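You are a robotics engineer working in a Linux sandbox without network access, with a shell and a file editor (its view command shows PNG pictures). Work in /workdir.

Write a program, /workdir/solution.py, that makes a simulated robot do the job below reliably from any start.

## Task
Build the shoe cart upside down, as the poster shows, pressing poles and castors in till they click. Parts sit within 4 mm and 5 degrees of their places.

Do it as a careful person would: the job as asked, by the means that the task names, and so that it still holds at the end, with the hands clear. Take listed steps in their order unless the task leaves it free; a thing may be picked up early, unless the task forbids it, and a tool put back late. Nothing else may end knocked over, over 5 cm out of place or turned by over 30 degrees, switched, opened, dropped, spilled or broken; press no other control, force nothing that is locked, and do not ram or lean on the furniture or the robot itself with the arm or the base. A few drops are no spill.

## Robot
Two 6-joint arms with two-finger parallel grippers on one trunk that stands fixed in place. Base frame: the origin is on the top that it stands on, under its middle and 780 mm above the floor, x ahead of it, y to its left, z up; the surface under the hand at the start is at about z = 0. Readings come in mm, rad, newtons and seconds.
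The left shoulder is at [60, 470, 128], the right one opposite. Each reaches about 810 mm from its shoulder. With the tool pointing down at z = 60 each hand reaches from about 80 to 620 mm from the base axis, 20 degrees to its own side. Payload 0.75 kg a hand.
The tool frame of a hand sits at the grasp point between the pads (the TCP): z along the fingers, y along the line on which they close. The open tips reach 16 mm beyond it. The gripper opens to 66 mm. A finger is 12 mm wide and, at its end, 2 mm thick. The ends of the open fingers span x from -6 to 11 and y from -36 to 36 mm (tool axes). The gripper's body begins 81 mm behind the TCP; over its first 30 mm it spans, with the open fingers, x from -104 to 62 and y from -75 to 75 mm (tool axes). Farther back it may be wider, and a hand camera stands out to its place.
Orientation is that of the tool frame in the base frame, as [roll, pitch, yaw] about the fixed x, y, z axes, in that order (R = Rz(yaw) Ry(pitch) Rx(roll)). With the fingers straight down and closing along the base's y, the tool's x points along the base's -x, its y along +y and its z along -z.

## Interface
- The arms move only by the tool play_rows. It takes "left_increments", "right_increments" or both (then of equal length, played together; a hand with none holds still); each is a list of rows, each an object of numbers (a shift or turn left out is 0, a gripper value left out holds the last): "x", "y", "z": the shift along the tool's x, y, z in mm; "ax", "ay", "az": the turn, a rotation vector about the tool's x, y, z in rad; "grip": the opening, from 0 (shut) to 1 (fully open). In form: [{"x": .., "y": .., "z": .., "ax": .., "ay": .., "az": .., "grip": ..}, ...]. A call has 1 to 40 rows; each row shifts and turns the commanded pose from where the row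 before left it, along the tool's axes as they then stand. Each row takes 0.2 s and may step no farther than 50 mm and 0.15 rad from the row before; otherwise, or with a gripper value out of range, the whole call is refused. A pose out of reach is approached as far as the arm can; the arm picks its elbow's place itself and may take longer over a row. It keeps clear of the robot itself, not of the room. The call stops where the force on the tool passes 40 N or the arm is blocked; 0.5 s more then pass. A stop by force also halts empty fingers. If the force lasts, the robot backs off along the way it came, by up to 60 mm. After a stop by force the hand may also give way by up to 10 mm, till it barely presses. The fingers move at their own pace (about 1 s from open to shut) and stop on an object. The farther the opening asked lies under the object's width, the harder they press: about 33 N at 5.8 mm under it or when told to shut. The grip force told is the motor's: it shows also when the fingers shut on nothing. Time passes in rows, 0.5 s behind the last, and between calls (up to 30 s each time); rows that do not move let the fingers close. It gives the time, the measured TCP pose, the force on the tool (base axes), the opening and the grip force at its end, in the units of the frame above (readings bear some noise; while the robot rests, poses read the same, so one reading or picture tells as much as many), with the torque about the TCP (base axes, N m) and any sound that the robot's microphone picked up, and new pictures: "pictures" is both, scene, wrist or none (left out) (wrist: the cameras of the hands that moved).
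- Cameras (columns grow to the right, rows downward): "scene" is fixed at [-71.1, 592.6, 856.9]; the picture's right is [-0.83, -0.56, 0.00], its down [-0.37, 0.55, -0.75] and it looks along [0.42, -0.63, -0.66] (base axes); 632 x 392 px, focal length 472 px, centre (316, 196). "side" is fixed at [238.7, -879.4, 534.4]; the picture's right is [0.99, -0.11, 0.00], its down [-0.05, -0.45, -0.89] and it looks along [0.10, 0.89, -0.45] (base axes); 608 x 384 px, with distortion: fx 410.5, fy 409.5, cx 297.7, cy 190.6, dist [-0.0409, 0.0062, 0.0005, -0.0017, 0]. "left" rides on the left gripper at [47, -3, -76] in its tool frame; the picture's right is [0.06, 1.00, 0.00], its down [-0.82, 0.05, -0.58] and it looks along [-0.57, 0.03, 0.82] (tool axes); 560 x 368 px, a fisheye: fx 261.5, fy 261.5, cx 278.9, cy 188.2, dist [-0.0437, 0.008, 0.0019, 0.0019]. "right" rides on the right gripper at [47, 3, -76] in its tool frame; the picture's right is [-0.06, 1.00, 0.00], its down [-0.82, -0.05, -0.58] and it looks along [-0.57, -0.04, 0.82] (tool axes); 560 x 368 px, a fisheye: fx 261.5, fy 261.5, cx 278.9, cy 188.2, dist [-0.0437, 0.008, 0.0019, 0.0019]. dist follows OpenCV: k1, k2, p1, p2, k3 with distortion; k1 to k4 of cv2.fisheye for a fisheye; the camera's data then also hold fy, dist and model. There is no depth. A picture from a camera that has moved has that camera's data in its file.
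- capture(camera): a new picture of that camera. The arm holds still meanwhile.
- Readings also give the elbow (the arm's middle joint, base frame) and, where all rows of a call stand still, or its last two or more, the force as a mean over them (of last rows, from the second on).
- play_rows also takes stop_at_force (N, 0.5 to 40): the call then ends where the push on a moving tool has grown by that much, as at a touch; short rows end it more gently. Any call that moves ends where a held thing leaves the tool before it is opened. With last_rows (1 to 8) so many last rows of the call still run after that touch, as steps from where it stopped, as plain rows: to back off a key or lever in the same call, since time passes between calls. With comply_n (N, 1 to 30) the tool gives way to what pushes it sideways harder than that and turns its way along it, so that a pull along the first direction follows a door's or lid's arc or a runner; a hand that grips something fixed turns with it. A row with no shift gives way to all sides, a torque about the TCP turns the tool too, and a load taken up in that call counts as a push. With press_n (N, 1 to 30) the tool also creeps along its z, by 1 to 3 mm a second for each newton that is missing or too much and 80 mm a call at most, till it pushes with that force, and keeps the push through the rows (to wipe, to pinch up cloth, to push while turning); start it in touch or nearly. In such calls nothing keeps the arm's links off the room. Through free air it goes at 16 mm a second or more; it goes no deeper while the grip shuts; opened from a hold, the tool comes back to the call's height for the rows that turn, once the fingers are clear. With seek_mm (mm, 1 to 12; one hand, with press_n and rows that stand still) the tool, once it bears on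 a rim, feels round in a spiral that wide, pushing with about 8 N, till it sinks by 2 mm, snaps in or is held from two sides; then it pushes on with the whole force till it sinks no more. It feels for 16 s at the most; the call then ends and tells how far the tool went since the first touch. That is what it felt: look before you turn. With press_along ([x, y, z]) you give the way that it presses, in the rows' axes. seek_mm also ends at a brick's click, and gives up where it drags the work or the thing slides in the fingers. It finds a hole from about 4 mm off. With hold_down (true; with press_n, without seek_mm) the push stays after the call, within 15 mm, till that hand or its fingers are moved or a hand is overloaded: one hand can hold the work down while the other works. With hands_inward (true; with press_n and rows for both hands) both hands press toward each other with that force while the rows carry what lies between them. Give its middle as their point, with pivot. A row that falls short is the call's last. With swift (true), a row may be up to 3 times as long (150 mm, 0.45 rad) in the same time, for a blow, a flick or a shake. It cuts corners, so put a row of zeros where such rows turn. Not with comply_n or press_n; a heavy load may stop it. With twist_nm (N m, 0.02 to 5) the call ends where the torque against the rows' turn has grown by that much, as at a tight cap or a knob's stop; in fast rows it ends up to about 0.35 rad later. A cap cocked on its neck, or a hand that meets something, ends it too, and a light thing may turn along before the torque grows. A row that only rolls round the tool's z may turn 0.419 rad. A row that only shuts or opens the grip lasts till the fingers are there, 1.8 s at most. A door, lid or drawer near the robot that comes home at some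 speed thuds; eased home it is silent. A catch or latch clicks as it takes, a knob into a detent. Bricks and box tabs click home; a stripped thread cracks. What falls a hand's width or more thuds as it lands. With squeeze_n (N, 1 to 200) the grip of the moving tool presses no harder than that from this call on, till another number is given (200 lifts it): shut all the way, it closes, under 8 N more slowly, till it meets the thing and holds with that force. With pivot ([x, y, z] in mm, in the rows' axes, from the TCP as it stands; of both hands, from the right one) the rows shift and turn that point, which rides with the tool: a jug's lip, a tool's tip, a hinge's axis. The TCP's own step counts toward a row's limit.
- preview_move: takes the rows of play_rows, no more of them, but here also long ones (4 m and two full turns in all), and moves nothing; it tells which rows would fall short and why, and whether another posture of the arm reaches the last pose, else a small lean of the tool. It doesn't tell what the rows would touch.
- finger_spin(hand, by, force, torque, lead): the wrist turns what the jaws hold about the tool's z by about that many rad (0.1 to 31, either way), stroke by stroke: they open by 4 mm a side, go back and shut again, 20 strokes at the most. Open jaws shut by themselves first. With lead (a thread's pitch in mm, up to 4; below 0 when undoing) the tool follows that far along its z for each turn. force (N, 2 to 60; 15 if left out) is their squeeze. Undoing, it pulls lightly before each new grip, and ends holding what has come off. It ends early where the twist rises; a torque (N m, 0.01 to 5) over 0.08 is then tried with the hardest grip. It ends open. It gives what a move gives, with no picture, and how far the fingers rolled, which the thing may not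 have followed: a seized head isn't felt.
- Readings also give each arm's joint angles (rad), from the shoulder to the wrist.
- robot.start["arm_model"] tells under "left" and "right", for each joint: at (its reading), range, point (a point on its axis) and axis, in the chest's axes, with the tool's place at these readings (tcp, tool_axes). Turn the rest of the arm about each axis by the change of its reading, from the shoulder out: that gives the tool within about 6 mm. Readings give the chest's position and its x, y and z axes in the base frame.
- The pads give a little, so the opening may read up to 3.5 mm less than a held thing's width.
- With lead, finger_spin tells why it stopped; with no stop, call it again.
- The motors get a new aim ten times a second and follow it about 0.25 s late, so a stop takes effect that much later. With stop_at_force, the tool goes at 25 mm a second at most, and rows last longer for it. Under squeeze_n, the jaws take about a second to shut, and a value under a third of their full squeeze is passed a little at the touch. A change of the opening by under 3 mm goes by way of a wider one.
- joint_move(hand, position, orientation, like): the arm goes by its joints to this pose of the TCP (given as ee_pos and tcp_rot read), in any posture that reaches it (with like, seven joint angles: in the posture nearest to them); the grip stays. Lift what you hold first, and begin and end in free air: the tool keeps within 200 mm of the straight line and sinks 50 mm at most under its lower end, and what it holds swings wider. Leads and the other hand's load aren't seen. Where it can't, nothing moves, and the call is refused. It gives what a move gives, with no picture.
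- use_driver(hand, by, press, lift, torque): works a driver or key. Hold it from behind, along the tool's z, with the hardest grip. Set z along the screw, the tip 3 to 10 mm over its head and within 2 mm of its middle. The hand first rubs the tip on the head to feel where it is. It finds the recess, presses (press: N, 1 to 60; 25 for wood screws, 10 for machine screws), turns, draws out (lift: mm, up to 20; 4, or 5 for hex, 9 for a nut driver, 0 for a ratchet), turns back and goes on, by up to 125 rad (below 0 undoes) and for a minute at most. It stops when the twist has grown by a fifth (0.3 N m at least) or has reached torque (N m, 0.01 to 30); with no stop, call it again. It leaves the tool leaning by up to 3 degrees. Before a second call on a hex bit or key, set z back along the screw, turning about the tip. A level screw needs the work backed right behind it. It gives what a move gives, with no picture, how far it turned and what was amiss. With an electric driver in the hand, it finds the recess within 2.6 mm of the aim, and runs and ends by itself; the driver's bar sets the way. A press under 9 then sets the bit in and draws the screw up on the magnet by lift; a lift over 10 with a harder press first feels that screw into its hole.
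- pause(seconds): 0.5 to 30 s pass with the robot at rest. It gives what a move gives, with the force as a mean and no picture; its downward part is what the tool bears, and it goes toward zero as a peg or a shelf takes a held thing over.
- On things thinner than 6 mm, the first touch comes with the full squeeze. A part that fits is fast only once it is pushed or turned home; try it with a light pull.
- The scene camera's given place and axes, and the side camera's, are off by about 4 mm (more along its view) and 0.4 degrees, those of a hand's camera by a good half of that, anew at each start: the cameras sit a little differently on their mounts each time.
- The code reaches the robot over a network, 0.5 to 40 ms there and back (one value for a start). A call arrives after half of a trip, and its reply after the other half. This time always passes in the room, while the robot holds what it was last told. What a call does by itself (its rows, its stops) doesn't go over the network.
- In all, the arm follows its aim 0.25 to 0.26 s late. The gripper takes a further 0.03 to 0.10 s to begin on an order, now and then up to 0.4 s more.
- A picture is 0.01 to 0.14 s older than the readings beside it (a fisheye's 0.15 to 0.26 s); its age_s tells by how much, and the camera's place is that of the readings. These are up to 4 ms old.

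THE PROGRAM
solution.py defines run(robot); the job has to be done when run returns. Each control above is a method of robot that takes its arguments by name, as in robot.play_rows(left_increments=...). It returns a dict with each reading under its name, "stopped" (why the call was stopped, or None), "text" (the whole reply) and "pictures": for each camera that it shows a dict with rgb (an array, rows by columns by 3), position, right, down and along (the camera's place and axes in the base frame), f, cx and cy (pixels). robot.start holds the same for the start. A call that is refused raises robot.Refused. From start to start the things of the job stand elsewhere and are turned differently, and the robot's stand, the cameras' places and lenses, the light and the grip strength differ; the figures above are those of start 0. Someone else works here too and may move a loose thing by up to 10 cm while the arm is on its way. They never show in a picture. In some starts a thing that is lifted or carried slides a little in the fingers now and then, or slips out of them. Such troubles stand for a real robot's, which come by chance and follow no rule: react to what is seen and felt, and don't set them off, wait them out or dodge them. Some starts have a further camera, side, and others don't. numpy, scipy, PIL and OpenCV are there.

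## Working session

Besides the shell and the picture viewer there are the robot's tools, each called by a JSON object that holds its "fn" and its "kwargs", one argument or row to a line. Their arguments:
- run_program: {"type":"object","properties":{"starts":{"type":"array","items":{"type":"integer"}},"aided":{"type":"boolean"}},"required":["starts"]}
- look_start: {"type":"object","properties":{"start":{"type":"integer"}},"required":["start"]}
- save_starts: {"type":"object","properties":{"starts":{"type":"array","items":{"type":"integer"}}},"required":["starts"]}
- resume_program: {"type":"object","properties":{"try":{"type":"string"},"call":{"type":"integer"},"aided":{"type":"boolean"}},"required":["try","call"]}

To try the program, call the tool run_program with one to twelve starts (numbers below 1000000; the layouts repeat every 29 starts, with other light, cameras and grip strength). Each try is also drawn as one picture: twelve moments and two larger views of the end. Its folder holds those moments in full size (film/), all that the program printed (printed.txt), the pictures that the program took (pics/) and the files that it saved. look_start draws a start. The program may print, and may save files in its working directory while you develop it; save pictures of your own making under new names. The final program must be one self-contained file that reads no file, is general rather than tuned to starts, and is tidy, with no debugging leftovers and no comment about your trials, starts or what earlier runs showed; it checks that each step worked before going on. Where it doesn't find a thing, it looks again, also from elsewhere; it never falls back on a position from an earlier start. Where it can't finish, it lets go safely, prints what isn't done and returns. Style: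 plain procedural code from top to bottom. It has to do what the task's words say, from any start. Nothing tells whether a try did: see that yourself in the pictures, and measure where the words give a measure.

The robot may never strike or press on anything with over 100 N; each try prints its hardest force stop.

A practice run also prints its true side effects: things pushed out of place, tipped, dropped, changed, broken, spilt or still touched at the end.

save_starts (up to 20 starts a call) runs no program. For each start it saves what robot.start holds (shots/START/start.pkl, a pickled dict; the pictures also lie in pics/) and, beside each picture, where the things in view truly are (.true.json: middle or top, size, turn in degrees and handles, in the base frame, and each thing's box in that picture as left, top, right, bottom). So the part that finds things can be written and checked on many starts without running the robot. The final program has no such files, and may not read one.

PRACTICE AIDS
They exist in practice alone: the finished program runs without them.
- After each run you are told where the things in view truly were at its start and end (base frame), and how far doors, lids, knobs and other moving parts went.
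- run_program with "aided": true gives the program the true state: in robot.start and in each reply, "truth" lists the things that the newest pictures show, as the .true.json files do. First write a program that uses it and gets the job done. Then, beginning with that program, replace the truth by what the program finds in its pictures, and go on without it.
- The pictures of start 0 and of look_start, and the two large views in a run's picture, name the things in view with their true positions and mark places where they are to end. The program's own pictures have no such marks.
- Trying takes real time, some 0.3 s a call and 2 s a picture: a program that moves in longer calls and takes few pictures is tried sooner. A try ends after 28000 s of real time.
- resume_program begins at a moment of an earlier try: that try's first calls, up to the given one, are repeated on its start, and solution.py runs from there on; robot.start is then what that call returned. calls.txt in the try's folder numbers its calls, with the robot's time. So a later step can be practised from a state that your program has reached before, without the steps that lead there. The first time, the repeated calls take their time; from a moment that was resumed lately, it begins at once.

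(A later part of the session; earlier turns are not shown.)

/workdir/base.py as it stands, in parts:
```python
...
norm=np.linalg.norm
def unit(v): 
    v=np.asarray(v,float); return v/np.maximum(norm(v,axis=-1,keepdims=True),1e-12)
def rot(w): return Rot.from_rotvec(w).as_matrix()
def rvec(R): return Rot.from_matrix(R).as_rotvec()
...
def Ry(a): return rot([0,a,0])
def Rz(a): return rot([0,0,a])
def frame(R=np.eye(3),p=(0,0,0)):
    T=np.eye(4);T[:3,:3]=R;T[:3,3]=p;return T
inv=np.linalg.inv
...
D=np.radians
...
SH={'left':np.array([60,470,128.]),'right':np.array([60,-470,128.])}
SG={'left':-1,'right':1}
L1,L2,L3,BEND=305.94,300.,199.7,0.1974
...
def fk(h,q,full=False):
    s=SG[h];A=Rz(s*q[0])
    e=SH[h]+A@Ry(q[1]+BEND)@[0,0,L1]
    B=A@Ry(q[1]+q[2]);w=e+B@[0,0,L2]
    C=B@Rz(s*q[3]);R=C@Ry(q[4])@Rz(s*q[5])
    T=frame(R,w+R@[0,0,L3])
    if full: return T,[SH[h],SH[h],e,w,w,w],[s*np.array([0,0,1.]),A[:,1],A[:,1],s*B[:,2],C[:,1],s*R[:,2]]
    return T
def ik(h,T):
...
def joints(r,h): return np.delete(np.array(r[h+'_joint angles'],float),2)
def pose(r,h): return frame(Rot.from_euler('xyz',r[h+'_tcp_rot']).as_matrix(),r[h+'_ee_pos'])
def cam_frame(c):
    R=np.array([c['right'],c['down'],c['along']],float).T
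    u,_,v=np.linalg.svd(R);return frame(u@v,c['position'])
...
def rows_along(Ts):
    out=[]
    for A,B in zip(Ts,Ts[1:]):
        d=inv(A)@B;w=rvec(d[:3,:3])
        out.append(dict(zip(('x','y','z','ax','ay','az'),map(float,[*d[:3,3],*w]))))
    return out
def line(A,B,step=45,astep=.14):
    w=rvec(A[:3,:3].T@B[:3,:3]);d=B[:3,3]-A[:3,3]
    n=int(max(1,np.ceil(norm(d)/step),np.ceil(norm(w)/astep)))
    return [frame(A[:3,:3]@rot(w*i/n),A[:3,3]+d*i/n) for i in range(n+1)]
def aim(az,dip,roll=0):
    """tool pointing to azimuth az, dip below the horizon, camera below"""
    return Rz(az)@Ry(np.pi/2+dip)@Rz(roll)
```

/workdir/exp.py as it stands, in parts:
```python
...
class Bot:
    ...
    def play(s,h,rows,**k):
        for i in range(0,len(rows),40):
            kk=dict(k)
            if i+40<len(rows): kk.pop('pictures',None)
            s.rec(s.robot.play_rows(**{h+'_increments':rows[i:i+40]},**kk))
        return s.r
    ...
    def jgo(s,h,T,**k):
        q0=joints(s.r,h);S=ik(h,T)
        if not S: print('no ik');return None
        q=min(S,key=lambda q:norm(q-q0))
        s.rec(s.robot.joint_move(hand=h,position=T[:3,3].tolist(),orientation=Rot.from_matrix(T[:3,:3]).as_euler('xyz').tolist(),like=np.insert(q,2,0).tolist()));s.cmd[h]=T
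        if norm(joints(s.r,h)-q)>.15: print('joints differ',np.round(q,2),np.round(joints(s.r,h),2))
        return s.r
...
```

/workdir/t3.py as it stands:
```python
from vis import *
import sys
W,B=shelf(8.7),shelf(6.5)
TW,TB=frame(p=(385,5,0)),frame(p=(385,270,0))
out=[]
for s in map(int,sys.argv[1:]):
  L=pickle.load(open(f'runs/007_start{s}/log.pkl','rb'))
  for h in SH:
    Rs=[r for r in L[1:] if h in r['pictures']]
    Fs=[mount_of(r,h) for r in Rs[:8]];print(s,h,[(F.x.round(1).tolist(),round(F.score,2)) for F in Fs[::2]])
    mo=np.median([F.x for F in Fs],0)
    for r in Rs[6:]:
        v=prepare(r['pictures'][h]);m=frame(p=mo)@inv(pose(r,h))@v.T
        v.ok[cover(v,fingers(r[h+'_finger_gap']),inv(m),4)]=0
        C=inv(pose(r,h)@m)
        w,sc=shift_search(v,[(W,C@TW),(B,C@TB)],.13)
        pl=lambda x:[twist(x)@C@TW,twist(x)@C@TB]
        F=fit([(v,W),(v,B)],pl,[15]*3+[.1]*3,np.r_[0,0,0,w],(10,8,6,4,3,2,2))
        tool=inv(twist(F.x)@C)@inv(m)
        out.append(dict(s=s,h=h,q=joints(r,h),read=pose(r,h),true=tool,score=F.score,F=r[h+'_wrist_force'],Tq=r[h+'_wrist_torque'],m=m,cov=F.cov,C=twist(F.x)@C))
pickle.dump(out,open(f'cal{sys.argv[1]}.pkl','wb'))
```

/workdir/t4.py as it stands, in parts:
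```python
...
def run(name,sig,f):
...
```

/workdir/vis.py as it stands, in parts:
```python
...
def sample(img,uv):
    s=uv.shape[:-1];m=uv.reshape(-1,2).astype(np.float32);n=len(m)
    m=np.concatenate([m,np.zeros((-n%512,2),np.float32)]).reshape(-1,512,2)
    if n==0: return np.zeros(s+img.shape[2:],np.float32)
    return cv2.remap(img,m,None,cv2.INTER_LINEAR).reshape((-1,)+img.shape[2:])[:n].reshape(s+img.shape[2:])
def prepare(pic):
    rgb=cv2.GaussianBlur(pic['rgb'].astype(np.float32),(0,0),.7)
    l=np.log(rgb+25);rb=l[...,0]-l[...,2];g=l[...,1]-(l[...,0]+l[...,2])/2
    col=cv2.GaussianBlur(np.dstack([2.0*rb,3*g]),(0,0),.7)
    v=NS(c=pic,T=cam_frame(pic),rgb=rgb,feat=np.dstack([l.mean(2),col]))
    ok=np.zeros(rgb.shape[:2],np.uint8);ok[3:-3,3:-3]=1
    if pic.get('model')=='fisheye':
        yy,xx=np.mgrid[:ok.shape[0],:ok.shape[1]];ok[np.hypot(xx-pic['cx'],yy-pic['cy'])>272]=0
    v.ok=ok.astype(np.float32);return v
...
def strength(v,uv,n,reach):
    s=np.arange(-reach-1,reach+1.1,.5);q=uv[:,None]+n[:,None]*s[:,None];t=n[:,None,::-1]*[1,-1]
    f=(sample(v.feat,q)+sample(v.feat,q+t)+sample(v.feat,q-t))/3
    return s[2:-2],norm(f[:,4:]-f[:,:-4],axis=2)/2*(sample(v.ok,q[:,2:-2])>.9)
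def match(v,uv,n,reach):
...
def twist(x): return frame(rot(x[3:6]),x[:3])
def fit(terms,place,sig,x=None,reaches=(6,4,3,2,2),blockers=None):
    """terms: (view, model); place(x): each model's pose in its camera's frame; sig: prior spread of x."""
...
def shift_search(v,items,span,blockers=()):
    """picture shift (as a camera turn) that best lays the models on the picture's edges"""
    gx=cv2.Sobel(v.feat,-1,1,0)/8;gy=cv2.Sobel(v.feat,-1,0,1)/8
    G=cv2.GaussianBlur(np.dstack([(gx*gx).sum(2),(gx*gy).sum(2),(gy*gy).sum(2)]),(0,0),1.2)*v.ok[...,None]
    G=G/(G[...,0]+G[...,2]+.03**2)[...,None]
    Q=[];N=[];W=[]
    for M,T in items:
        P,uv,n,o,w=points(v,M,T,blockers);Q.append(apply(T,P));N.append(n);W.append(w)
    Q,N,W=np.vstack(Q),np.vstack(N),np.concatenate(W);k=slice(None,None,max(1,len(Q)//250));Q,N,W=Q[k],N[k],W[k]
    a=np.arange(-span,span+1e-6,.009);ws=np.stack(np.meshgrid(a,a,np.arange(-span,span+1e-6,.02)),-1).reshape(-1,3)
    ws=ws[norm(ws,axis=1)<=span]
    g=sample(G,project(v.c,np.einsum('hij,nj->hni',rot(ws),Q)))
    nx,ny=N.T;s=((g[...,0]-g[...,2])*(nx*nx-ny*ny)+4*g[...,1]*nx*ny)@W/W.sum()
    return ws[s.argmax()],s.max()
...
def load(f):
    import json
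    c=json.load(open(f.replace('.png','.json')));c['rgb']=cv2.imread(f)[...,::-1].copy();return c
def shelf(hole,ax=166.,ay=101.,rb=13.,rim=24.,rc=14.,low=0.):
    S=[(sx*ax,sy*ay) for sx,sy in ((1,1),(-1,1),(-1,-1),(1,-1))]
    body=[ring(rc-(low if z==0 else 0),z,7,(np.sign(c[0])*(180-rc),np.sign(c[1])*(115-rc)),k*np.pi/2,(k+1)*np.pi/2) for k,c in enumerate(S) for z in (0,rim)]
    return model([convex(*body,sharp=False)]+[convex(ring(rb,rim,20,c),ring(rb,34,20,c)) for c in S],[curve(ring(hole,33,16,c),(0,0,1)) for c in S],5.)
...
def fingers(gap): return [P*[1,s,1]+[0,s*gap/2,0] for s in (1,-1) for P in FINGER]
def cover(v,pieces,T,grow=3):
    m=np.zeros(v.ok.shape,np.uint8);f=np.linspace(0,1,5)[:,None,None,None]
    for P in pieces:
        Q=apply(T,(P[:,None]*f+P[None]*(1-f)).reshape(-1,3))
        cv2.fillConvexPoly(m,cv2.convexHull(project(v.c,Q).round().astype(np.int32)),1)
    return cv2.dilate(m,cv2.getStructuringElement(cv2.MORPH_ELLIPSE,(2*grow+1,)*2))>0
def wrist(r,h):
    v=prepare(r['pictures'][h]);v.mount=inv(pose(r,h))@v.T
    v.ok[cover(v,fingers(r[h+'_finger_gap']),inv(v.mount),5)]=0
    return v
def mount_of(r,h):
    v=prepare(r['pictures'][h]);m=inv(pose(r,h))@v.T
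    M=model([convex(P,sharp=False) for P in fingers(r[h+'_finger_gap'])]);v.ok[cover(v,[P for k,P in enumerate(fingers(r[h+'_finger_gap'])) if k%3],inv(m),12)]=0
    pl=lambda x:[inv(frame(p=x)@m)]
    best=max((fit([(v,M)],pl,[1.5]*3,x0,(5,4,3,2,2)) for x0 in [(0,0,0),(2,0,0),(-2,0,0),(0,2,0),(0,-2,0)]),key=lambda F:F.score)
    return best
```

```bash
cd /workdir; cat > t5.py <<'E'
from vis import *
from scipy.optimize import least_squares
from scipy.spatial import cKDTree
TW,TB=frame(p=(385,5,0)),frame(p=(385,270,0))
O=pickle.load(open('cal0.pkl','rb'))+pickle.load(open('cal6.pkl','rb'))
V=[]
for s in (6,9):
  L=pickle.load(open(f'runs/007_start{s}/log.pkl','rb'))
  for h in SH:
    Rs=[r for r in L[1:] if h in r['pictures']][6:];S=[o for o in O if o['s']==s and o['h']==h]
    for r,o in zip(Rs,S):
        if o['score']>.6 and o['true'][2,3]<260:
            v=prepare(r['pictures'][h]);v.ok[cover(v,fingers(66),inv(o['m']),4)]=0;V.append([v,o['C']])
print(len(V));V=V[:16]
p=dict(hw=8.7,hb=6.5,ax=166.,ay=101.,rb=13.,rim=24.,rc=14.,low=0.)
def ev(p,keep=False):
    k={a:b for a,b in p.items() if a not in('hw','hb')};W,B=shelf(p['hw'],**k),shelf(p['hb'],**k);S=[]
    for it in V:
        v,C=it;pl=lambda x:[twist(x)@C@TW,twist(x)@C@TB]
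        F=fit([(v,W),(v,B)],pl,[15]*3+[.1]*3,None,(2,2));S.append(F.score)
        if keep: it[1]=twist(F.x)@C
    return np.mean(S)
for it in range(2):
  for a,d in dict(rim=2,low=1,ax=.7,ay=.7,rb=.6,hw=.6,hb=.6,rc=2).items():
    s0=ev(p,True);sp,sm=ev({**p,a:p[a]+d}),ev({**p,a:p[a]-d})
    c=sp-2*s0+sm;st=np.clip(-(sp-sm)/2/c,-1.2,1.2) if c<0 else np.sign(sp-sm)
    p[a]+=st*d;print(a,round(p[a],2),round(s0,4),round(sm,4),round(sp,4),flush=True)
E
export OMP_NUM_THREADS=1 OPENBLAS_NUM_THREADS=1; cat > t6.py <<'E'
from t4 import *
import io,contextlib
with contextlib.redirect_stdout(io.StringIO()):
  run('',[.01,.01,.01,.04,.04,.04]+[.003,.003,.02,.02]+[3,3,3,.01,.01]+[3,3,3,.005,.005],lambda h,o,x:twist(np.r_[x[15:20],0])@fk(h,o['q']+x[:6]+np.r_[0,x[6:10],0]*o['g'])@twist(np.r_[x[10:15],0]))
import matplotlib
E
cat > t6.py <<'E'
from t4 import *
for a,b in zip(O,O[1:]): b['dir']=np.sign(b['q']-a['q'])
O[0]['dir']=np.zeros(6)
for o in O:
    T,pts,ax=fk(o['h'],o['q'],True);F=np.array(o['F']);M=np.array(o['Tq'])
    o['tau']=np.array([(np.cross(T[:3,3]-p,F)*1e-3+M)@a for p,a in zip(pts,ax)])
base=[.01,.01,.01,.04,.04,.04]+[.003,.003,.02,.02]+[3,3,3,.01,.01]
run('dir',base+[.01]*6,lambda h,o,x:fk(h,o['q']+x[:6]+np.r_[0,x[6:10],0]*o['g']+x[15:21]*o['dir'])@twist(np.r_[x[10:15],0]))
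run('gsign',base+[.01]*6,lambda h,o,x:fk(h,o['q']+x[:6]+np.r_[0,x[6:10],0]*o['g']+x[15:21]*np.tanh(o['g']/.02))@twist(np.r_[x[10:15],0]))
run('sin',base+[.01]*12,lambda h,o,x:fk(h,o['q']+x[:6]+np.r_[0,x[6:10],0]*o['g']+x[15:21]*np.sin(o['q'])+x[21:27]*np.cos(o['q']))@twist(np.r_[x[10:15],0]))
E
(timeout 400 python3 t5.py > o5.txt & timeout 400 python3 t6.py | sed 's/|.\{88\}/|/' ; wait); cat o5.txt
```

```text
dir
0 left  12 rms [1.68 1.37 1.67 0.38 0.36 0.39] |.28 -0.32 -0.04 -0.17 -0.27 -0.06 -0.4 ]
0 right 24 rms [1.64 1.5  1.43 0.31 0.26 0.35] |.34 -0.15 -0.11 -0.08 -0.21 -0.03 -0.45]
6 left  14 rms [2.21 2.16 2.04 0.31 0.39 0.45] |.05 -0.08 -0.2  -0.37 -0.11 -0.32 -0.47]
6 right 24 rms [1.85 1.63 1.06 0.42 0.27 0.4 ] |.01 -0.26 -0.13 -0.14 -0.31 -0.15 -0.56]
9 left  13 rms [0.94 0.86 1.89 0.41 0.34 0.3 ] |.32 -0.25 -0.13 -0.24 -0.2  -0.21 -0.42]
9 right 24 rms [0.99 3.01 1.34 0.32 0.24 0.43] |.06 -0.17 -0.14 -0.05 -0.23 -0.09 -0.65]
gsign
0 left  12 rms [2.06 1.14 1.83 0.43 0.57 0.4 ] |.23 -0.    0.25 -0.18 -0.2   0.19 -0.35]
0 right 24 rms [1.66 1.68 1.36 0.39 0.33 0.57] |.37 -0.    0.39 -0.02  0.02 -0.07 -0.28]
6 left  14 rms [2.29 2.4  2.31 0.36 0.37 0.56] |.11 -0.   -0.68  0.46  0.1   0.08 -0.33]
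6 right 24 rms [1.89 1.61 1.3  0.59 0.43 0.72] |.06  0.    0.3   0.05  0.12 -0.25 -0.23]
9 left  13 rms [0.95 0.75 2.12 0.57 0.49 0.31] |.38 -0.    0.03 -0.21 -0.01  0.24 -0.41]
9 right 24 rms [1.05 2.9  1.52 0.39 0.34 0.81] |.06 -0.    0.39 -0.39  0.01 -0.04 -0.2 ]
sin
0 left  12 rms [2.15 1.27 1.67 0.4  0.42 0.45] |.28 -0.88 -0.19 -0.   -0.24 -0.19  0.01 -0.02  0.13  0.15  0.04  0.26  0.09]
0 right 24 rms [1.35 1.57 1.04 0.29 0.3  0.56] |.35 -0.98 -0.64 -0.33  0.05 -0.02 -0.28 -0.44  0.16  0.67 -0.11  0.32 -0.06]
6 left  14 rms [1.93 2.07 1.06 0.31 0.33 0.66] |.07  0.63  0.24  0.29 -0.31  0.44 -0.06 -0.34  0.05  1.12 -0.02  1.74  0.09]
6 right 24 rms [1.42 1.57 1.16 0.4  0.32 0.72] |.04 -1.24 -0.19  0.01 -0.04  0.04 -0.29 -0.17  0.02  0.6  -0.13  0.54 -0.05]
9 left  13 rms [1.01 1.04 1.87 0.44 0.33 0.44] |.3  -0.77 -0.13 -0.25 -0.22  0.15 -0.2  -0.14  0.1   0.27  0.08  0.64 -0.02]
9 right 24 rms [0.97 2.85 1.27 0.33 0.31 0.78] |.09 -0.47 -0.54 -0.08 -0.1   0.14 -0.25  0.02  0.19  0.31 -0.06  0.37  0.11]
37
rim 23.66 0.7099 0.6927 0.6754
low 0.82 0.7107 0.6908 0.7156
ax 166.06 0.7165 0.7118 0.7132
ay 101.53 0.7169 0.7081 0.7186
rb 13.33 0.7191 0.7058 0.7197
hw 8.34 0.7215 0.7217 0.7193
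hb 6.43 0.7218 0.7214 0.7212
rc 12.01 0.7217 0.7224 0.7195
rim 24.44 0.7224 0.6717 0.7161
low 1.1 0.727 0.711 0.7225
ax 166.21 0.7278 0.7215 0.7253
ay 101.46 0.7282 0.7238 0.7217
rb 13.45 0.7283 0.7172 0.7235
hw 8.15 0.7287 0.7285 0.7278
hb 6.38 0.7291 0.7283 0.728
rc 12.4 0.7287 0.7258 0.7274
```

```bash
cd /workdir; python3 - <<'E'
s=open('vis.py').read()
s=s.replace("ax=166.,ay=101.,rb=13.,rim=24.,rc=14.,low=0.","ax=166.2,ay=101.3,rb=13.4,rim=24.2,rc=13.,low=1.")
s=s.replace("""    l=np.log(rgb+25);rb=l[...,0]-l[...,2];g=l[...,1]-(l[...,0]+l[...,2])/2
    col=cv2.GaussianBlur(np.dstack([2.0*rb,3*g]),(0,0),.7)
    v=NS(c=pic,T=cam_frame(pic),rgb=rgb,feat=np.dstack([l.mean(2),col]))""","""    R,G,B=rgb.transpose(2,0,1)
    col=cv2.GaussianBlur(np.dstack([2*(R-B),3*G-1.5*(R+B)]),(0,0),.7)
    v=NS(c=pic,T=cam_frame(pic),rgb=rgb,feat=np.dstack([rgb.mean(2),col]),level=cv2.GaussianBlur(rgb.mean(2),(0,0),4)+25)""")
s=s.replace("/2*(sample(v.ok,q[:,2:-2])>.9)","/2*(sample(v.ok,q[:,2:-2])>.9)/(sample(v.level,uv)[:,None]+1e-3)")
s=s.replace("gx=cv2.Sobel(v.feat,-1,1,0)/8;gy=cv2.Sobel(v.feat,-1,0,1)/8","gx=cv2.Sobel(v.feat,-1,1,0)/8/v.level[...,None];gy=cv2.Sobel(v.feat,-1,0,1)/8/v.level[...,None]")
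open('vis.py','w').write(s)
E
sed -i 's/shelf(8.7),shelf(6.5)/shelf(8.3),shelf(6.4)/; s/;print(s,h,\[(F.x.*$//' t3.py
export OMP_NUM_THREADS=1 OPENBLAS_NUM_THREADS=1; (timeout 200 python3 t3.py 0 9 & timeout 200 python3 t3.py 6; wait)
cat > t6.py <<'E'
from t4 import *
for a,b in zip(O,O[1:]): b['dir']=np.sign(b['q']-a['q'])
O[0]['dir']=np.zeros(6)
BL=D([.25,.14,.13,.22,.15,.5])
q=lambda o,x:o['q']+x[:6]-BL*o['dir']+np.r_[0,x[6:8],0,0,0]*o['g']
base=[.02,.01,.01,.04,.04,.04,.002,.002]
run('plain',base,lambda h,o,x:fk(h,q(o,x)))
run('tool',base+[2,2,3,.005,.005],lambda h,o,x:fk(h,q(o,x))@twist(np.r_[x[8:13],0]))
run('base',base+[3,3,3,.005,.005],lambda h,o,x:frame(p=SH[h])@twist(np.r_[x[8:13],0])@frame(p=-SH[h])@fk(h,q(o,x)))
run('both',base+[2,2,3,.005,.005]+[3,3,3,.005,.005],lambda h,o,x:frame(p=SH[h])@twist(np.r_[x[13:18],0])@frame(p=-SH[h])@fk(h,q(o,x))@twist(np.r_[x[8:13],0]))
E
timeout 400 python3 t6.py
```

```text
plain
0 left  11 rms [1.72 2.63 1.84 0.46 0.36 0.36] | [-2.36  1.29 -0.47  4.12  2.55 -0.61 -0.06 -0.16]
0 right 24 rms [1.99 2.96 2.43 0.32 0.4  0.33] | [-0.85  0.89 -0.1   1.79  1.12 -1.24 -0.06 -0.09]
6 left  14 rms [3.45 2.84 2.44 0.41 0.51 0.38] | [ 0.6  -0.91  1.4  -0.11 -2.48 -0.54  0.04 -0.  ]
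6 right 24 rms [2.87 3.67 1.72 0.45 0.46 0.44] | [-0.34  0.97 -0.5   0.43  1.69  2.61 -0.06 -0.06]
9 left  11 rms [1.63 2.24 1.42 0.5  0.68 0.4 ] | [-1.88 -0.26 -0.86  3.34  2.31 -0.01  0.07 -0.07]
9 right 24 rms [1.84 3.72 1.33 0.42 0.36 0.49] | [ 1.63  1.05 -0.89 -4.58  1.16 -2.69 -0.04 -0.02]
tool
0 left  11 rms [1.97 1.26 1.81 0.35 0.37 0.35] | [-2.46  0.79 -0.47  4.13  2.68 -0.7  -0.   -0.13 -0.36  2.13  1.27 -0.26 -0.19]
0 right 24 rms [1.59 2.91 2.4  0.33 0.29 0.34] | [-0.91  0.71 -0.09  1.8   1.1  -1.28 -0.06 -0.07 -1.34 -0.05  1.03  0.02 -0.24]
6 left  14 rms [2.42 3.3  1.96 0.34 0.35 0.22] | [ 0.48 -1.18  0.91 -0.07 -1.88 -0.51  0.04  0.01 -2.76 -0.77  4.98 -0.07 -0.04]
6 right 24 rms [2.46 3.35 1.86 0.49 0.46 0.43] | [-0.42  0.66 -0.44  0.47  1.66  2.58 -0.05 -0.05 -1.32 -0.83  1.67 -0.05  0.09]
9 left  11 rms [1.02 1.14 1.43 0.37 0.33 0.25] | [-1.68  0.19 -0.26  3.33  1.8   0.07  0.03 -0.09  2.01  0.81 -5.45 -0.11 -0.29]
9 right 24 rms [1.47 3.47 1.34 0.39 0.32 0.43] | [ 1.53  0.64 -1.03 -4.63  1.21 -2.71 -0.02  0.03 -1.43  0.16  2.69 -0.26 -0.01]
base
0 left  11 rms [1.31 1.24 1.69 0.34 0.3  0.32] | [-1.79  0.28  0.04  4.32  2.48 -0.04  0.01 -0.07  6.98  2.39 -1.04  0.05 -0.31]
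0 right 24 rms [1.81 2.57 2.47 0.29 0.38 0.32] | [-0.6   0.25  0.28  1.76  1.12 -1.   -0.02 -0.07  3.62  0.37 -1.05  0.08 -0.11]
6 left  14 rms [1.83 1.52 1.86 0.36 0.26 0.22] | [ 0.06  0.04  0.19 -0.17 -1.95 -0.85 -0.04 -0.06 -7.47 -1.03 -3.37  0.1   0.25]
6 right 24 rms [2.48 2.96 1.78 0.36 0.38 0.44] | [ 0.03 -0.24 -0.05  0.45  1.61  2.89 -0.01 -0.05  4.68 -0.48 -0.34 -0.29  0.32]
9 left  11 rms [1.31 1.76 1.26 0.32 0.42 0.24] | [-1.26  0.61 -0.66  3.42  1.67  0.47  0.04 -0.04  1.01  5.47  5.96 -0.08 -0.19]
9 right 24 rms [1.59 3.32 1.2  0.34 0.32 0.43] | [ 1.24  0.06 -0.27 -4.41  1.15 -3.01 -0.03 -0.07  0.43  3.56 -0.15 -0.53  0.32]
both
0 left  11 rms [1.24 1.01 1.68 0.28 0.33 0.33] | [-1.89  0.26 -0.06  4.33  2.51 -0.14  0.02 -0.06 -0.64  0.72  0.51 -0.19 -0.11  6.17  2.46 -0.26  0.08 -0.22]
0 right 24 rms [1.28 2.53 2.4  0.27 0.28 0.32] | [-0.5   0.45  0.14  1.77  1.08 -0.88 -0.02 -0.06 -2.07  0.36  2.51 -0.03 -0.26  3.55 -2.74  0.98  0.03 -0.24]
6 left  14 rms [0.78 1.19 1.62 0.27 0.22 0.23] | [-0.11  0.26 -0.15 -0.08 -1.88 -0.98 -0.04 -0.05 -1.72  0.95  3.18 -0.23 -0.14 -9.01 -0.1  -0.08  0.12  0.27]
6 right 24 rms [1.99 2.8  1.79 0.36 0.37 0.44] | [ 0.05 -0.01 -0.2   0.45  1.62  2.93 -0.02 -0.06 -1.8  -0.17  2.41 -0.01  0.01  3.73 -2.83  1.27 -0.26  0.29]
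9 left  11 rms [1.05 1.29 1.37 0.32 0.26 0.24] | [-1.27  0.23 -0.29  3.37  1.79  0.47  0.02 -0.09  1.42  0.13 -4.69 -0.12 -0.28  1.85  2.93  0.95  0.1   0.07]
9 right 24 rms [1.59 3.31 1.17 0.28 0.29 0.42] | [ 1.36  0.14 -0.34 -4.46  1.14 -2.86 -0.03 -0.06 -0.9   0.23  2.13 -0.23 -0.1   0.86  1.64  1.34 -0.52  0.16]
```

```bash
cd /workdir
cat > core.py <<'E'
from vis import *
from scipy.optimize import least_squares
BACKLASH=D([.25,.14,.13,.22,.15,.5])
CAL_SPREAD=np.array([.02,.008,.008,.04,.04,.04,.001,.001, 1.5,1.5,3,.003,.003, 4,4,3,.003,.003])
CAL_MEAN=np.r_[np.zeros(6),-.0004,-.001,np.zeros(10)]
S=NS()
WHITE,BLUE=shelf(8.3),shelf(6.4)
SOCKETS=np.array([(sx*166.2,sy*101.3,34.) for sx,sy in ((1,1),(-1,1),(-1,-1),(1,-1))])
def log(*a): print('[%d]'%S.calls,*[np.round(x,1) if isinstance(x,np.ndarray) else round(x,2) if isinstance(x,float) else x for x in a])
def begin(robot):
    S.robot=robot;S.r=dict(robot.start);S.calls=0;S.trace=[]
    S.q={h:joints(S.r,h) for h in SH};S.cal={h:CAL_MEAN.copy() for h in SH};S.sights=[]
    S.mount={h:inv(pose(S.r,h))@cam_frame(S.r['pictures'][h]) for h in SH} if 'left' in S.r.get('pictures',{}) else {}
def call(name,**k):
    r=getattr(S.robot,name)(**k);S.calls+=1
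    S.r={**S.r,'pictures':{},'sound':None,**r}
    for h in SH:
        q=joints(S.r,h);S.q[h]=np.clip(S.q[h],q-BACKLASH,q+BACKLASH)
    S.trace.append((name,k,{a:b for a,b in S.r.items() if a not in('pictures',)}))
    return S.r
def true_pose(h,q,c):
    a,b=q[1]+BEND,q[1]+q[2];reach=np.sin(b)*L2*1.35+110*(np.sin(b)*np.cos(q[4])+np.cos(b)*np.sin(q[4])*np.cos(q[3]))
    sag=np.array([0,c[6]*(reach+2.1*L1*np.sin(a)),c[7]*reach,0,0,0])*.00981
    return frame(rot([c[16],c[17],0]),SH[h]+c[13:16])@frame(p=-SH[h])@fk(h,q+c[:6]+sag)@twist(np.r_[c[8:13],0])
def hand(h): return true_pose(h,S.q[h],S.cal[h])
def gap_between(A,B): return np.r_[B[:3,3]-A[:3,3],rvec(B[:3,:3]@A[:3,:3].T)]
def postures(h,T):
    out=[]
    for q in ik(h,T):
        for _ in range(3):
            sols=ik(h,fk(h,q)@inv(true_pose(h,q,S.cal[h]))@T)
            if not sols: break
            q=min(sols,key=lambda s:norm(s-q))
        else: out.append(q)
    return out
def swing(h,q):
    T=fk(h,q)
    return call('joint_move',hand=h,position=T[:3,3].tolist(),orientation=Rot.from_matrix(T[:3,:3]).as_euler('xyz').tolist(),like=np.insert(q,2,0).tolist())
def goto(h,T):
    q=min(postures(h,T),key=lambda q:norm(q-S.q[h]));return swing(h,q)
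def play(h,rows,**k): return call('play_rows',**{h+'_increments':rows},**k)
def slide(h,T,step=30,**k):
    A=pose(S.r,h);E=A[:3,:3]@hand(h)[:3,:3].T;g=gap_between(hand(h),T)
    return play(h,rows_along(line(A,frame(rot(E@g[3:])@A[:3,:3],A[:3,3]+E@g[:3]),step,.1)),**k)
def settle(h,T,tol=.8,n=6):
    for i in range(n):
        g=gap_between(hand(h),T)
        if norm(g[:3])<tol and norm(g[3:])<.012*tol: break
        slide(h,T)
    return i
def grip(h,gap,**k): return play(h,[dict(grip=float(np.clip(gap/66,0,1)))],**k)
def snap(h):
    pic=call('capture',camera=h)['pictures'][h];v=prepare(pic)
    v.h,v.q,v.hand=h,S.q[h].copy(),hand(h);v.T=v.hand@S.mount[h];v.n=S.calls;v.gap=S.r[h+'_finger_gap']
    v.ok[cover(v,fingers(v.gap),inv(S.mount[h]),4)]=0
    return v
def sight(v,names,span):
    items=[(S.models[n],inv(v.T)@S.at[n]) for n in names]
    w,_=shift_search(v,items,span)
    F=fit([(v,M) for M,_ in items],lambda x:[twist(x)@T for _,T in items],[15]*3+[.1]*3,np.r_[0,0,0,w],(10,8,6,4))
    for n,(M,T) in zip(names,items):
        T=twist(F.x)@T;G=fit([(v,M)],lambda x:[twist(x)@T],[15]*3+[.05]*3,None,(6,4,3,2,2))
        log('sight',v.h,n,G.score,G.seen[0],F.x[:3],np.degrees(F.x[3:]))
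        if G.score>.5 and G.seen[0,0]>40:
            S.sights.append((v.h,v.q,n,twist(G.x)@T,np.linalg.cholesky(inv(6*G.cov+np.diag([1,1,1,.004,.004,.004])**2)).T))
def calibrate():
    names=list(S.guess);spread=np.r_[CAL_SPREAD,CAL_SPREAD,np.tile([6,6,6,.06,.06,.06],len(names))]
    def unpack(x):
        x=x*spread;return {h:CAL_MEAN+x[18*i:18*i+18] for i,h in enumerate(SH)},{n:S.guess[n]@twist(x[36+6*i:42+6*i]) for i,n in enumerate(names)}
    def misfit(x):
        cal,at=unpack(x);out=[x]
        for h,q,n,Z,L in S.sights:
            E=inv(true_pose(h,q,cal[h])@S.mount[h])@at[n]@inv(Z);e=L@np.r_[E[:3,3],rvec(E[:3,:3])]
            out.append(e/(1+e@e/30)**.35)
        return np.concatenate(out)
    R=least_squares(misfit,getattr(S,'x',np.zeros(len(spread))),max_nfev=6);S.x=R.x
    cal,at=unpack(S.x);S.cal=cal;S.at.update(at);return R.fun[len(spread):].reshape(-1,6)
def view_pose(eye,target,roll=0,lift=20):
    d=unit(np.subtract(target,eye));R=aim(np.arctan2(d[1],d[0]),np.arcsin(-d[2]),roll)@Ry(D(lift))
    return frame(R,eye)
E
cat > dev.py <<'E'
from core import *
import faulthandler,sys
np.set_printoptions(suppress=True,linewidth=200)
def dev_begin(robot,limit=900):
    faulthandler.dump_traceback_later(limit,exit=True,file=open('watchdog.txt','w'));sys.stdout=open('out.txt','w',buffering=1);begin(robot)
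def truth(name): return [t for t in S.r['truth'] if t['name']==name]
def tpose(t,dz=0): return frame(Rz(D(t['yaw'])),np.array(t['centre'])+[0,0,dz])
def checkpoint(name='state.pkl'): pickle.dump({k:v for k,v in vars(S).items() if k not in('robot',)},open(name,'wb'))
def restore(path):
    r,rb=S.r,S.robot;vars(S).update(pickle.load(open('/workdir/runs/'+path,'rb')));S.r={**S.r,**r};S.trace=[]
def dev_calibrate():
    for h in SH:
        m=mount_of(S.r,h);log('mount',m.x,m.score);S.mount[h]=frame(p=m.x)@S.mount[h]
    S.models={'white':WHITE,'blue':BLUE}
    S.guess={n:tpose(truth(n+' cart shelf')[0],-17) for n in S.models};S.at=dict(S.guess)
    c=S.at['white'][:3,3]
    for h in ('right','left'):
        home=S.q[h].copy();s=SG[h];tgt=c+[0,0 if s>0 else 130,0]
        for k,(eye,roll) in enumerate([((280,-130,260),0),((450,-170,230),0),((170,-60,220),1.5),((330,-60,160),-1.2),((200,-250,330),0),((420,-130,340),0.5),((250,-200,170),3)]):
            T=view_pose(np.array(eye)*[1,s,1]+[0,(0 if s>0 else 100),0],tgt,roll*s)
            if not postures(h,T): log('no ik',eye);continue
            goto(h,T);sight(snap(h),['white','blue'],.14 if k<2 else .08);R=calibrate()
        swing(h,home)
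    log('res',norm(R,axis=1));
    for h in SH: log(h,np.degrees(S.cal[h][:6]),S.cal[h][8:11],S.cal[h][13:16])
    for n in S.at: log(n,S.at[n][:3,3],np.degrees(rvec(S.at[n][:3,:3])))
E
cat > solution.py <<'E'
import sys;sys.path.insert(0,'/workdir')
from dev import *
def run(robot):
    dev_begin(robot,500);dev_calibrate();checkpoint();log('checkpoint')
    h='right';rng=np.random.default_rng(0)
    print(robot.preview_move(right_increments=[dict(x=10.)]))
    for T0 in [frame(aim(D(40),D(10)),[520,-100,140]),frame(aim(D(40),D(30)),[520,-100,340]),frame(aim(D(0),D(85)),[350,-300,140])]:
        goto(h,T0)
        for k in range(4):
            T=frame(T0[:3,:3],T0[:3,3]+rng.uniform(-10,10,3)*(k>0));E=[]
            for i in range(7):
                slide(h,T);g=gap_between(hand(h),T);E.append('%.1f,%.1f,%.1f/%.1f'%(*g[:3],np.degrees(norm(g[3:]))))
            log(' '.join(E))
    checkpoint('end.pkl')
E
```

```text
(no output)
```

{"fn": "run_program", "kwargs": {
  "starts": [0],
  "aided": true
}}

```text
start 0: the program ran to its end; ended at 121 s after 114 calls; force stops 0; side effects: none; picture: runs/008_start0/film.png
truly, at the start (base frame, mm): white cart shelf middle [385.0, 5.0, 17.0], turned 0.0 degrees; blue cart shelf middle [385.0, 270.0, 17.0], turned 0.0 degrees; castor sleeve middle [315.0, -223.0, 25.0], turned 162.0 degrees; castor sleeve middle [177.0, -271.0, 11.0], turned 90.0 degrees; castor sleeve middle [597.0, -322.0, 11.0], turned 113.0 degrees; castor sleeve middle [576.0, -291.0, 11.0], turned 171.0 degrees; cart pole middle [385.0, -273.0, 28.0], turned -90.0 degrees; castor middle [269.0, -173.0, 35.0], turned -90.0 degrees; cart pole middle [385.0, -313.0, 28.0], turned -90.0 degrees; castor middle [189.0,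 -200.0, 21.0], turned 178.0 degrees; cart pole middle [385.0, -353.0, 28.0], turned -90.0 degrees; castor middle [591.0, -206.0, 8.0], turned 172.0 degrees; cart pole middle [385.0, -393.0, 28.0], turned -90.0 degrees; castor middle [442.0, -174.0, 33.0], turned 19.0 degrees; lid of the brown polish middle [280.0, -480.0, 16.0], turned -80.0 degrees; sponge middle [290.0, 500.0, 16.0]
truly, at the end (base frame, mm): white cart shelf middle [385.0, 5.0, 17.0], turned 0.0 degrees; blue cart shelf middle [385.0, 270.0, 17.0], turned 0.0 degrees; castor sleeve middle [315.0, -223.0, 25.0], turned 162.0 degrees; castor sleeve middle [177.0, -271.0, 11.0], turned 90.0 degrees; castor sleeve middle [597.0, -322.0, 11.0], turned 113.0 degrees; castor sleeve middle [576.0, -291.0, 11.0], turned 171.0 degrees; cart pole middle [385.0, -273.0, 28.0], turned -90.0 degrees; castor middle [269.0, -173.0, 35.0], turned -90.0 degrees; cart pole middle [385.0, -313.0, 28.0], turned -90.0 degrees; castor middle [189.0, -200.0, 21.0], turned 178.0 degrees; cart pole middle [385.0, -353.0, 28.0], turned -90.0 degrees; castor middle [591.0, -206.0, 8.0], turned 172.0 degrees; cart pole middle [385.0, -393.0, 28.0], turned -90.0 degrees; castor middle [442.0, -174.0, 33.0], turned 19.0 degrees; cart parts board middle [385.0, -278.0, 14.0], turned -90.0 degrees; first cart wheel pair middle [271.0, -173.0, 59.0], turned to -0.0 degrees (shut 0.0, open 360.0)
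truly, parts that move: first cart wheel pair turns from 0 (shut) to 360 (open) degrees: -0 at the start, -0 to -0 on the way, -0 at the end; fourth cart wheel pair turns from 0 (shut) to 360 (open) degrees: -1.2 at the start, -1.2 to -1.2 on the way, -1.2 at the end; second cart wheel pair turns from 0 (shut) to 360 (open) degrees: 0.8 at the start, 0.8 to 0.8 on the way, 0.8 at the end; spray bottle trigger turns from 0 (shut) to 20 (open) degrees: -0 at the start, -0 to -0 on the way, -0 at the end; third cart wheel pair turns from 0 (shut) to 360 (open) degrees: 44 at the start, 44 to 44 on the way, 44 at the end
```

```bash
cd /workdir; cut -c1-420 runs/008_start0/out.txt
```

```text
[0] mount [0.9 0.6 0.5] 0.5
[0] mount [-2.4 -0.5 -0.9] 0.43
[2] sight right white 0.67 [119.4 178.6] [15.3 -0.9  1.4] [-1.9 -1.7 -0.5]
[2] sight right blue 0.78 [65.1 83. ] [15.3 -0.9  1.4] [-1.9 -1.7 -0.5]
[4] sight right white 0.72 [143.3 198.9] [ 3.2 -1.1 -5.6] [ 1.2 -0.5  0.2]
[4] sight right blue 0.79 [ 82.1 103.4] [ 3.2 -1.1 -5.6] [ 1.2 -0.5  0.2]
[6] sight right white 0.81 [119.5 148.4] [ 2.9 10.4 -2.9] [ 4.  -0.3  1.2]
[6] sight right blue 0.81 [49.7 61. ] [ 2.9 10.4 -2.9] [ 4.  -0.3  1.2]
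[8] sight right white 0.8 [162.  202.6] [ 1.  -0.3 -3.4] [-0.7 -0.6 -0.6]
[8] sight right blue 0.79 [102.5 129.3] [ 1.  -0.3 -3.4] [-0.7 -0.6 -0.6]
[10] sight right white 0.74 [101.8 138.3] [ 2.5 -3.8 -2. ] [-0.2 -0.1  0.3]
[10] sight right blue 0.76 [54.6 72.3] [ 2.5 -3.8 -2. ] [-0.2 -0.1  0.3]
[10] no ik (420, -130, 340)
[12] sight right white 0.74 [124.1 166.9] [-0.8  1.6 -1.5] [ 0.4  0.2 -0.3]
[12] sight right blue 0.7 [101.5 144. ] [-0.8  1.6 -1.5] [ 0.4  0.2 -0.3]
[15] sight left white 0.73 [136.5 186.1] [-14.3  -0.    0.6] [-3.7  1.6  3.9]
[15] sight left blue 0.83 [149.7 180.2] [-14.3  -0.    0.6] [-3.7  1.6  3.9]
[17] sight left white 0.71 [107.9 151.6] [-0.8 -1.7  1.8] [ 1.6  0.3 -0.6]
[17] sight left blue 0.82 [129.3 156.9] [-0.8 -1.7  1.8] [ 1.6  0.3 -0.6]
[19] sight left white 0.73 [121.9 167. ] [-0.1 -3.1 -1.7] [ 1.  -0.2 -0.8]
[19] sight left blue 0.8 [140.  174.5] [-0.1 -3.1 -1.7] [ 1.  -0.2 -0.8]
[21] sight left white 0.74 [101.  136.6] [2.1 0.9 0.9] [-0.7  0.5 -0.2]
[21] sight left blue 0.78 [128.1 164.7] [2.1 0.9 0.9] [-0.7  0.5 -0.2]
[23] sight left white 0.7 [ 91.6 130.4] [1.6 2.5 0.9] [ 1.   0.4 -0.3]
[23] sight left blue 0.83 [129.3 156.3] [1.6 2.5 0.9] [ 1.   0.4 -0.3]
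[23] no ik (420, -130, 340)
[25] sight left white 0.74 [126.7 170.7] [ 0.4 -0.1  0.7] [-0.6  0.6 -0.6]
[25] sight left blue 0.87 [103.6 118.5] [ 0.4 -0.1  0.7] [-0.6  0.6 -0.6]
[26] res [3.5 0.8 1.4 1.6 1.1 0.5 1.  1.  1.  1.8 1.1 1.7 2.7 2.8 1.5 1.1 0.6 0.6 0.8 1.4 1.1 1.3 1.2 1.2]
[26] left [-1.4 -0.2  0.2  4.1  2.6  0.8] [-1.3  0.6  3.3] [3.5 4.  0.5]
[26] right [-0.5  0.2  0.4  1.8  1.  -0.8] [-1.  -0.7  1.3] [ 1.3 -3.   0.6]
[26] white [379.9   3.7  -1.7] [-0.3  0.4  0.1]
[26] blue [379.2 268.9  -2.9] [-0.2  0.4  0.2]
[26] checkpoint
{'stopped': None, 'text': 'every row is in reach', 'every row is in reach': '', 'truth': [{'name': 'white cart shelf', 'centre': [385.0, 5.0, 17.0], 'size': [360.0, 230.0, 34.0], 'yaw': 0.0, 'tilt': 0, 'foot_top_z': [0.0, 34.0]}, {'name': 'blue cart shelf', 'centre': [385.0, 270.0, 17.0], 'size': [360.0, 230.0, 34.0], 'yaw': 0.0, 'tilt': 0, 'foot_top_z': [0.0, 34.0]}, {'name': 'castor sleeve', 'centre': [315.0, -223.
[34] -0.2,0.4,0.5/0.4 -0.1,0.3,0.5/0.3 0.9,-0.4,2.2/0.2 1.0,-0.3,3.2/0.5 1.0,-0.1,4.0/0.8 0.8,-0.0,3.2/0.6 0.6,-0.3,1.4/0.3
[41] -3.7,0.1,11.8/0.8 0.2,-0.4,-0.5/0.2 0.2,-0.4,-1.7/0.1 0.3,-0.5,-1.7/0.1 0.7,-0.2,-1.0/0.1 -0.2,0.3,-2.9/0.5 -0.4,0.5,-2.9/0.6
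[48] 9.4,-2.6,-8.4/1.0 -2.1,-0.6,-0.7/0.2 -2.2,-0.5,-0.7/0.2 -2.3,-0.4,-0.1/0.2 -1.1,1.3,3.4/0.6 -1.2,2.0,4.6/0.7 -1.2,2.0,4.6/0.7
[55] 3.8,1.2,-12.5/0.9 2.9,-3.8,0.4/0.9 1.8,-3.3,-0.5/0.6 -0.7,-0.3,0.7/0.4 -1.5,0.6,0.7/0.5 -1.5,0.6,0.7/0.4 -0.4,-0.7,0.8/0.7
[63] 0.2,2.5,-1.8/0.6 1.7,-1.5,-6.1/0.7 1.6,-1.6,-3.8/0.7 2.0,-0.9,-1.6/0.4 2.0,-0.9,-1.6/0.4 0.4,1.0,-1.6/0.3 0.4,1.0,-1.6/0.3
[70] -3.7,5.5,-0.8/0.6 0.2,0.1,-3.4/0.5 0.5,0.1,-3.0/0.4 0.7,0.3,-2.5/0.2 0.7,0.3,-2.5/0.2 1.1,-0.9,-3.1/0.4 1.3,-2.1,0.3/0.6
[77] -0.2,-6.0,7.8/0.8 -3.1,-2.0,9.2/0.9 -2.6,0.5,8.3/0.9 -1.2,1.6,3.0/0.4 -0.5,2.1,-0.1/0.1 -0.2,2.4,-1.3/0.2 1.4,0.5,-1.3/0.2
[84] 1.5,0.4,-3.5/1.0 2.2,1.7,-8.6/0.5 1.9,2.1,-8.6/0.6 0.2,0.2,-6.3/1.1 -0.1,-0.6,1.1/0.3 0.1,-1.5,3.2/0.7 0.2,-1.7,3.2/0.6
[92] 1.1,0.7,-1.0/0.3 0.9,2.2,-1.1/0.1 0.9,2.2,-1.1/0.3 0.8,2.1,-1.1/0.6 0.3,1.7,-1.1/0.6 -0.7,0.3,-2.4/0.7 -1.2,-0.1,-0.6/0.5
[99] 1.9,-1.0,0.7/0.7 0.7,-1.8,-0.4/0.8 0.3,-1.1,-0.2/0.7 -0.2,-0.2,-0.2/0.3 -0.2,-0.2,-0.2/0.2 -0.2,-0.2,-0.2/0.2 -0.8,-0.6,-0.3/0.2
[106] -2.0,-1.7,4.5/0.5 -0.8,-0.2,4.1/0.5 -0.0,0.3,1.7/0.4 -0.0,0.3,-0.0/0.5 1.2,1.1,0.1/0.1 1.2,1.1,0.1/0.1 1.3,1.7,0.1/0.3
[113] -0.3,0.9,-1.8/0.4 -0.4,0.9,-2.1/0.4 -0.1,0.3,-2.1/0.5 -0.5,-0.0,-2.7/0.4 -0.6,-0.0,-2.0/0.4 -0.4,-0.4,0.4/0.2 -0.1,-0.9,0.4/0.1
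```

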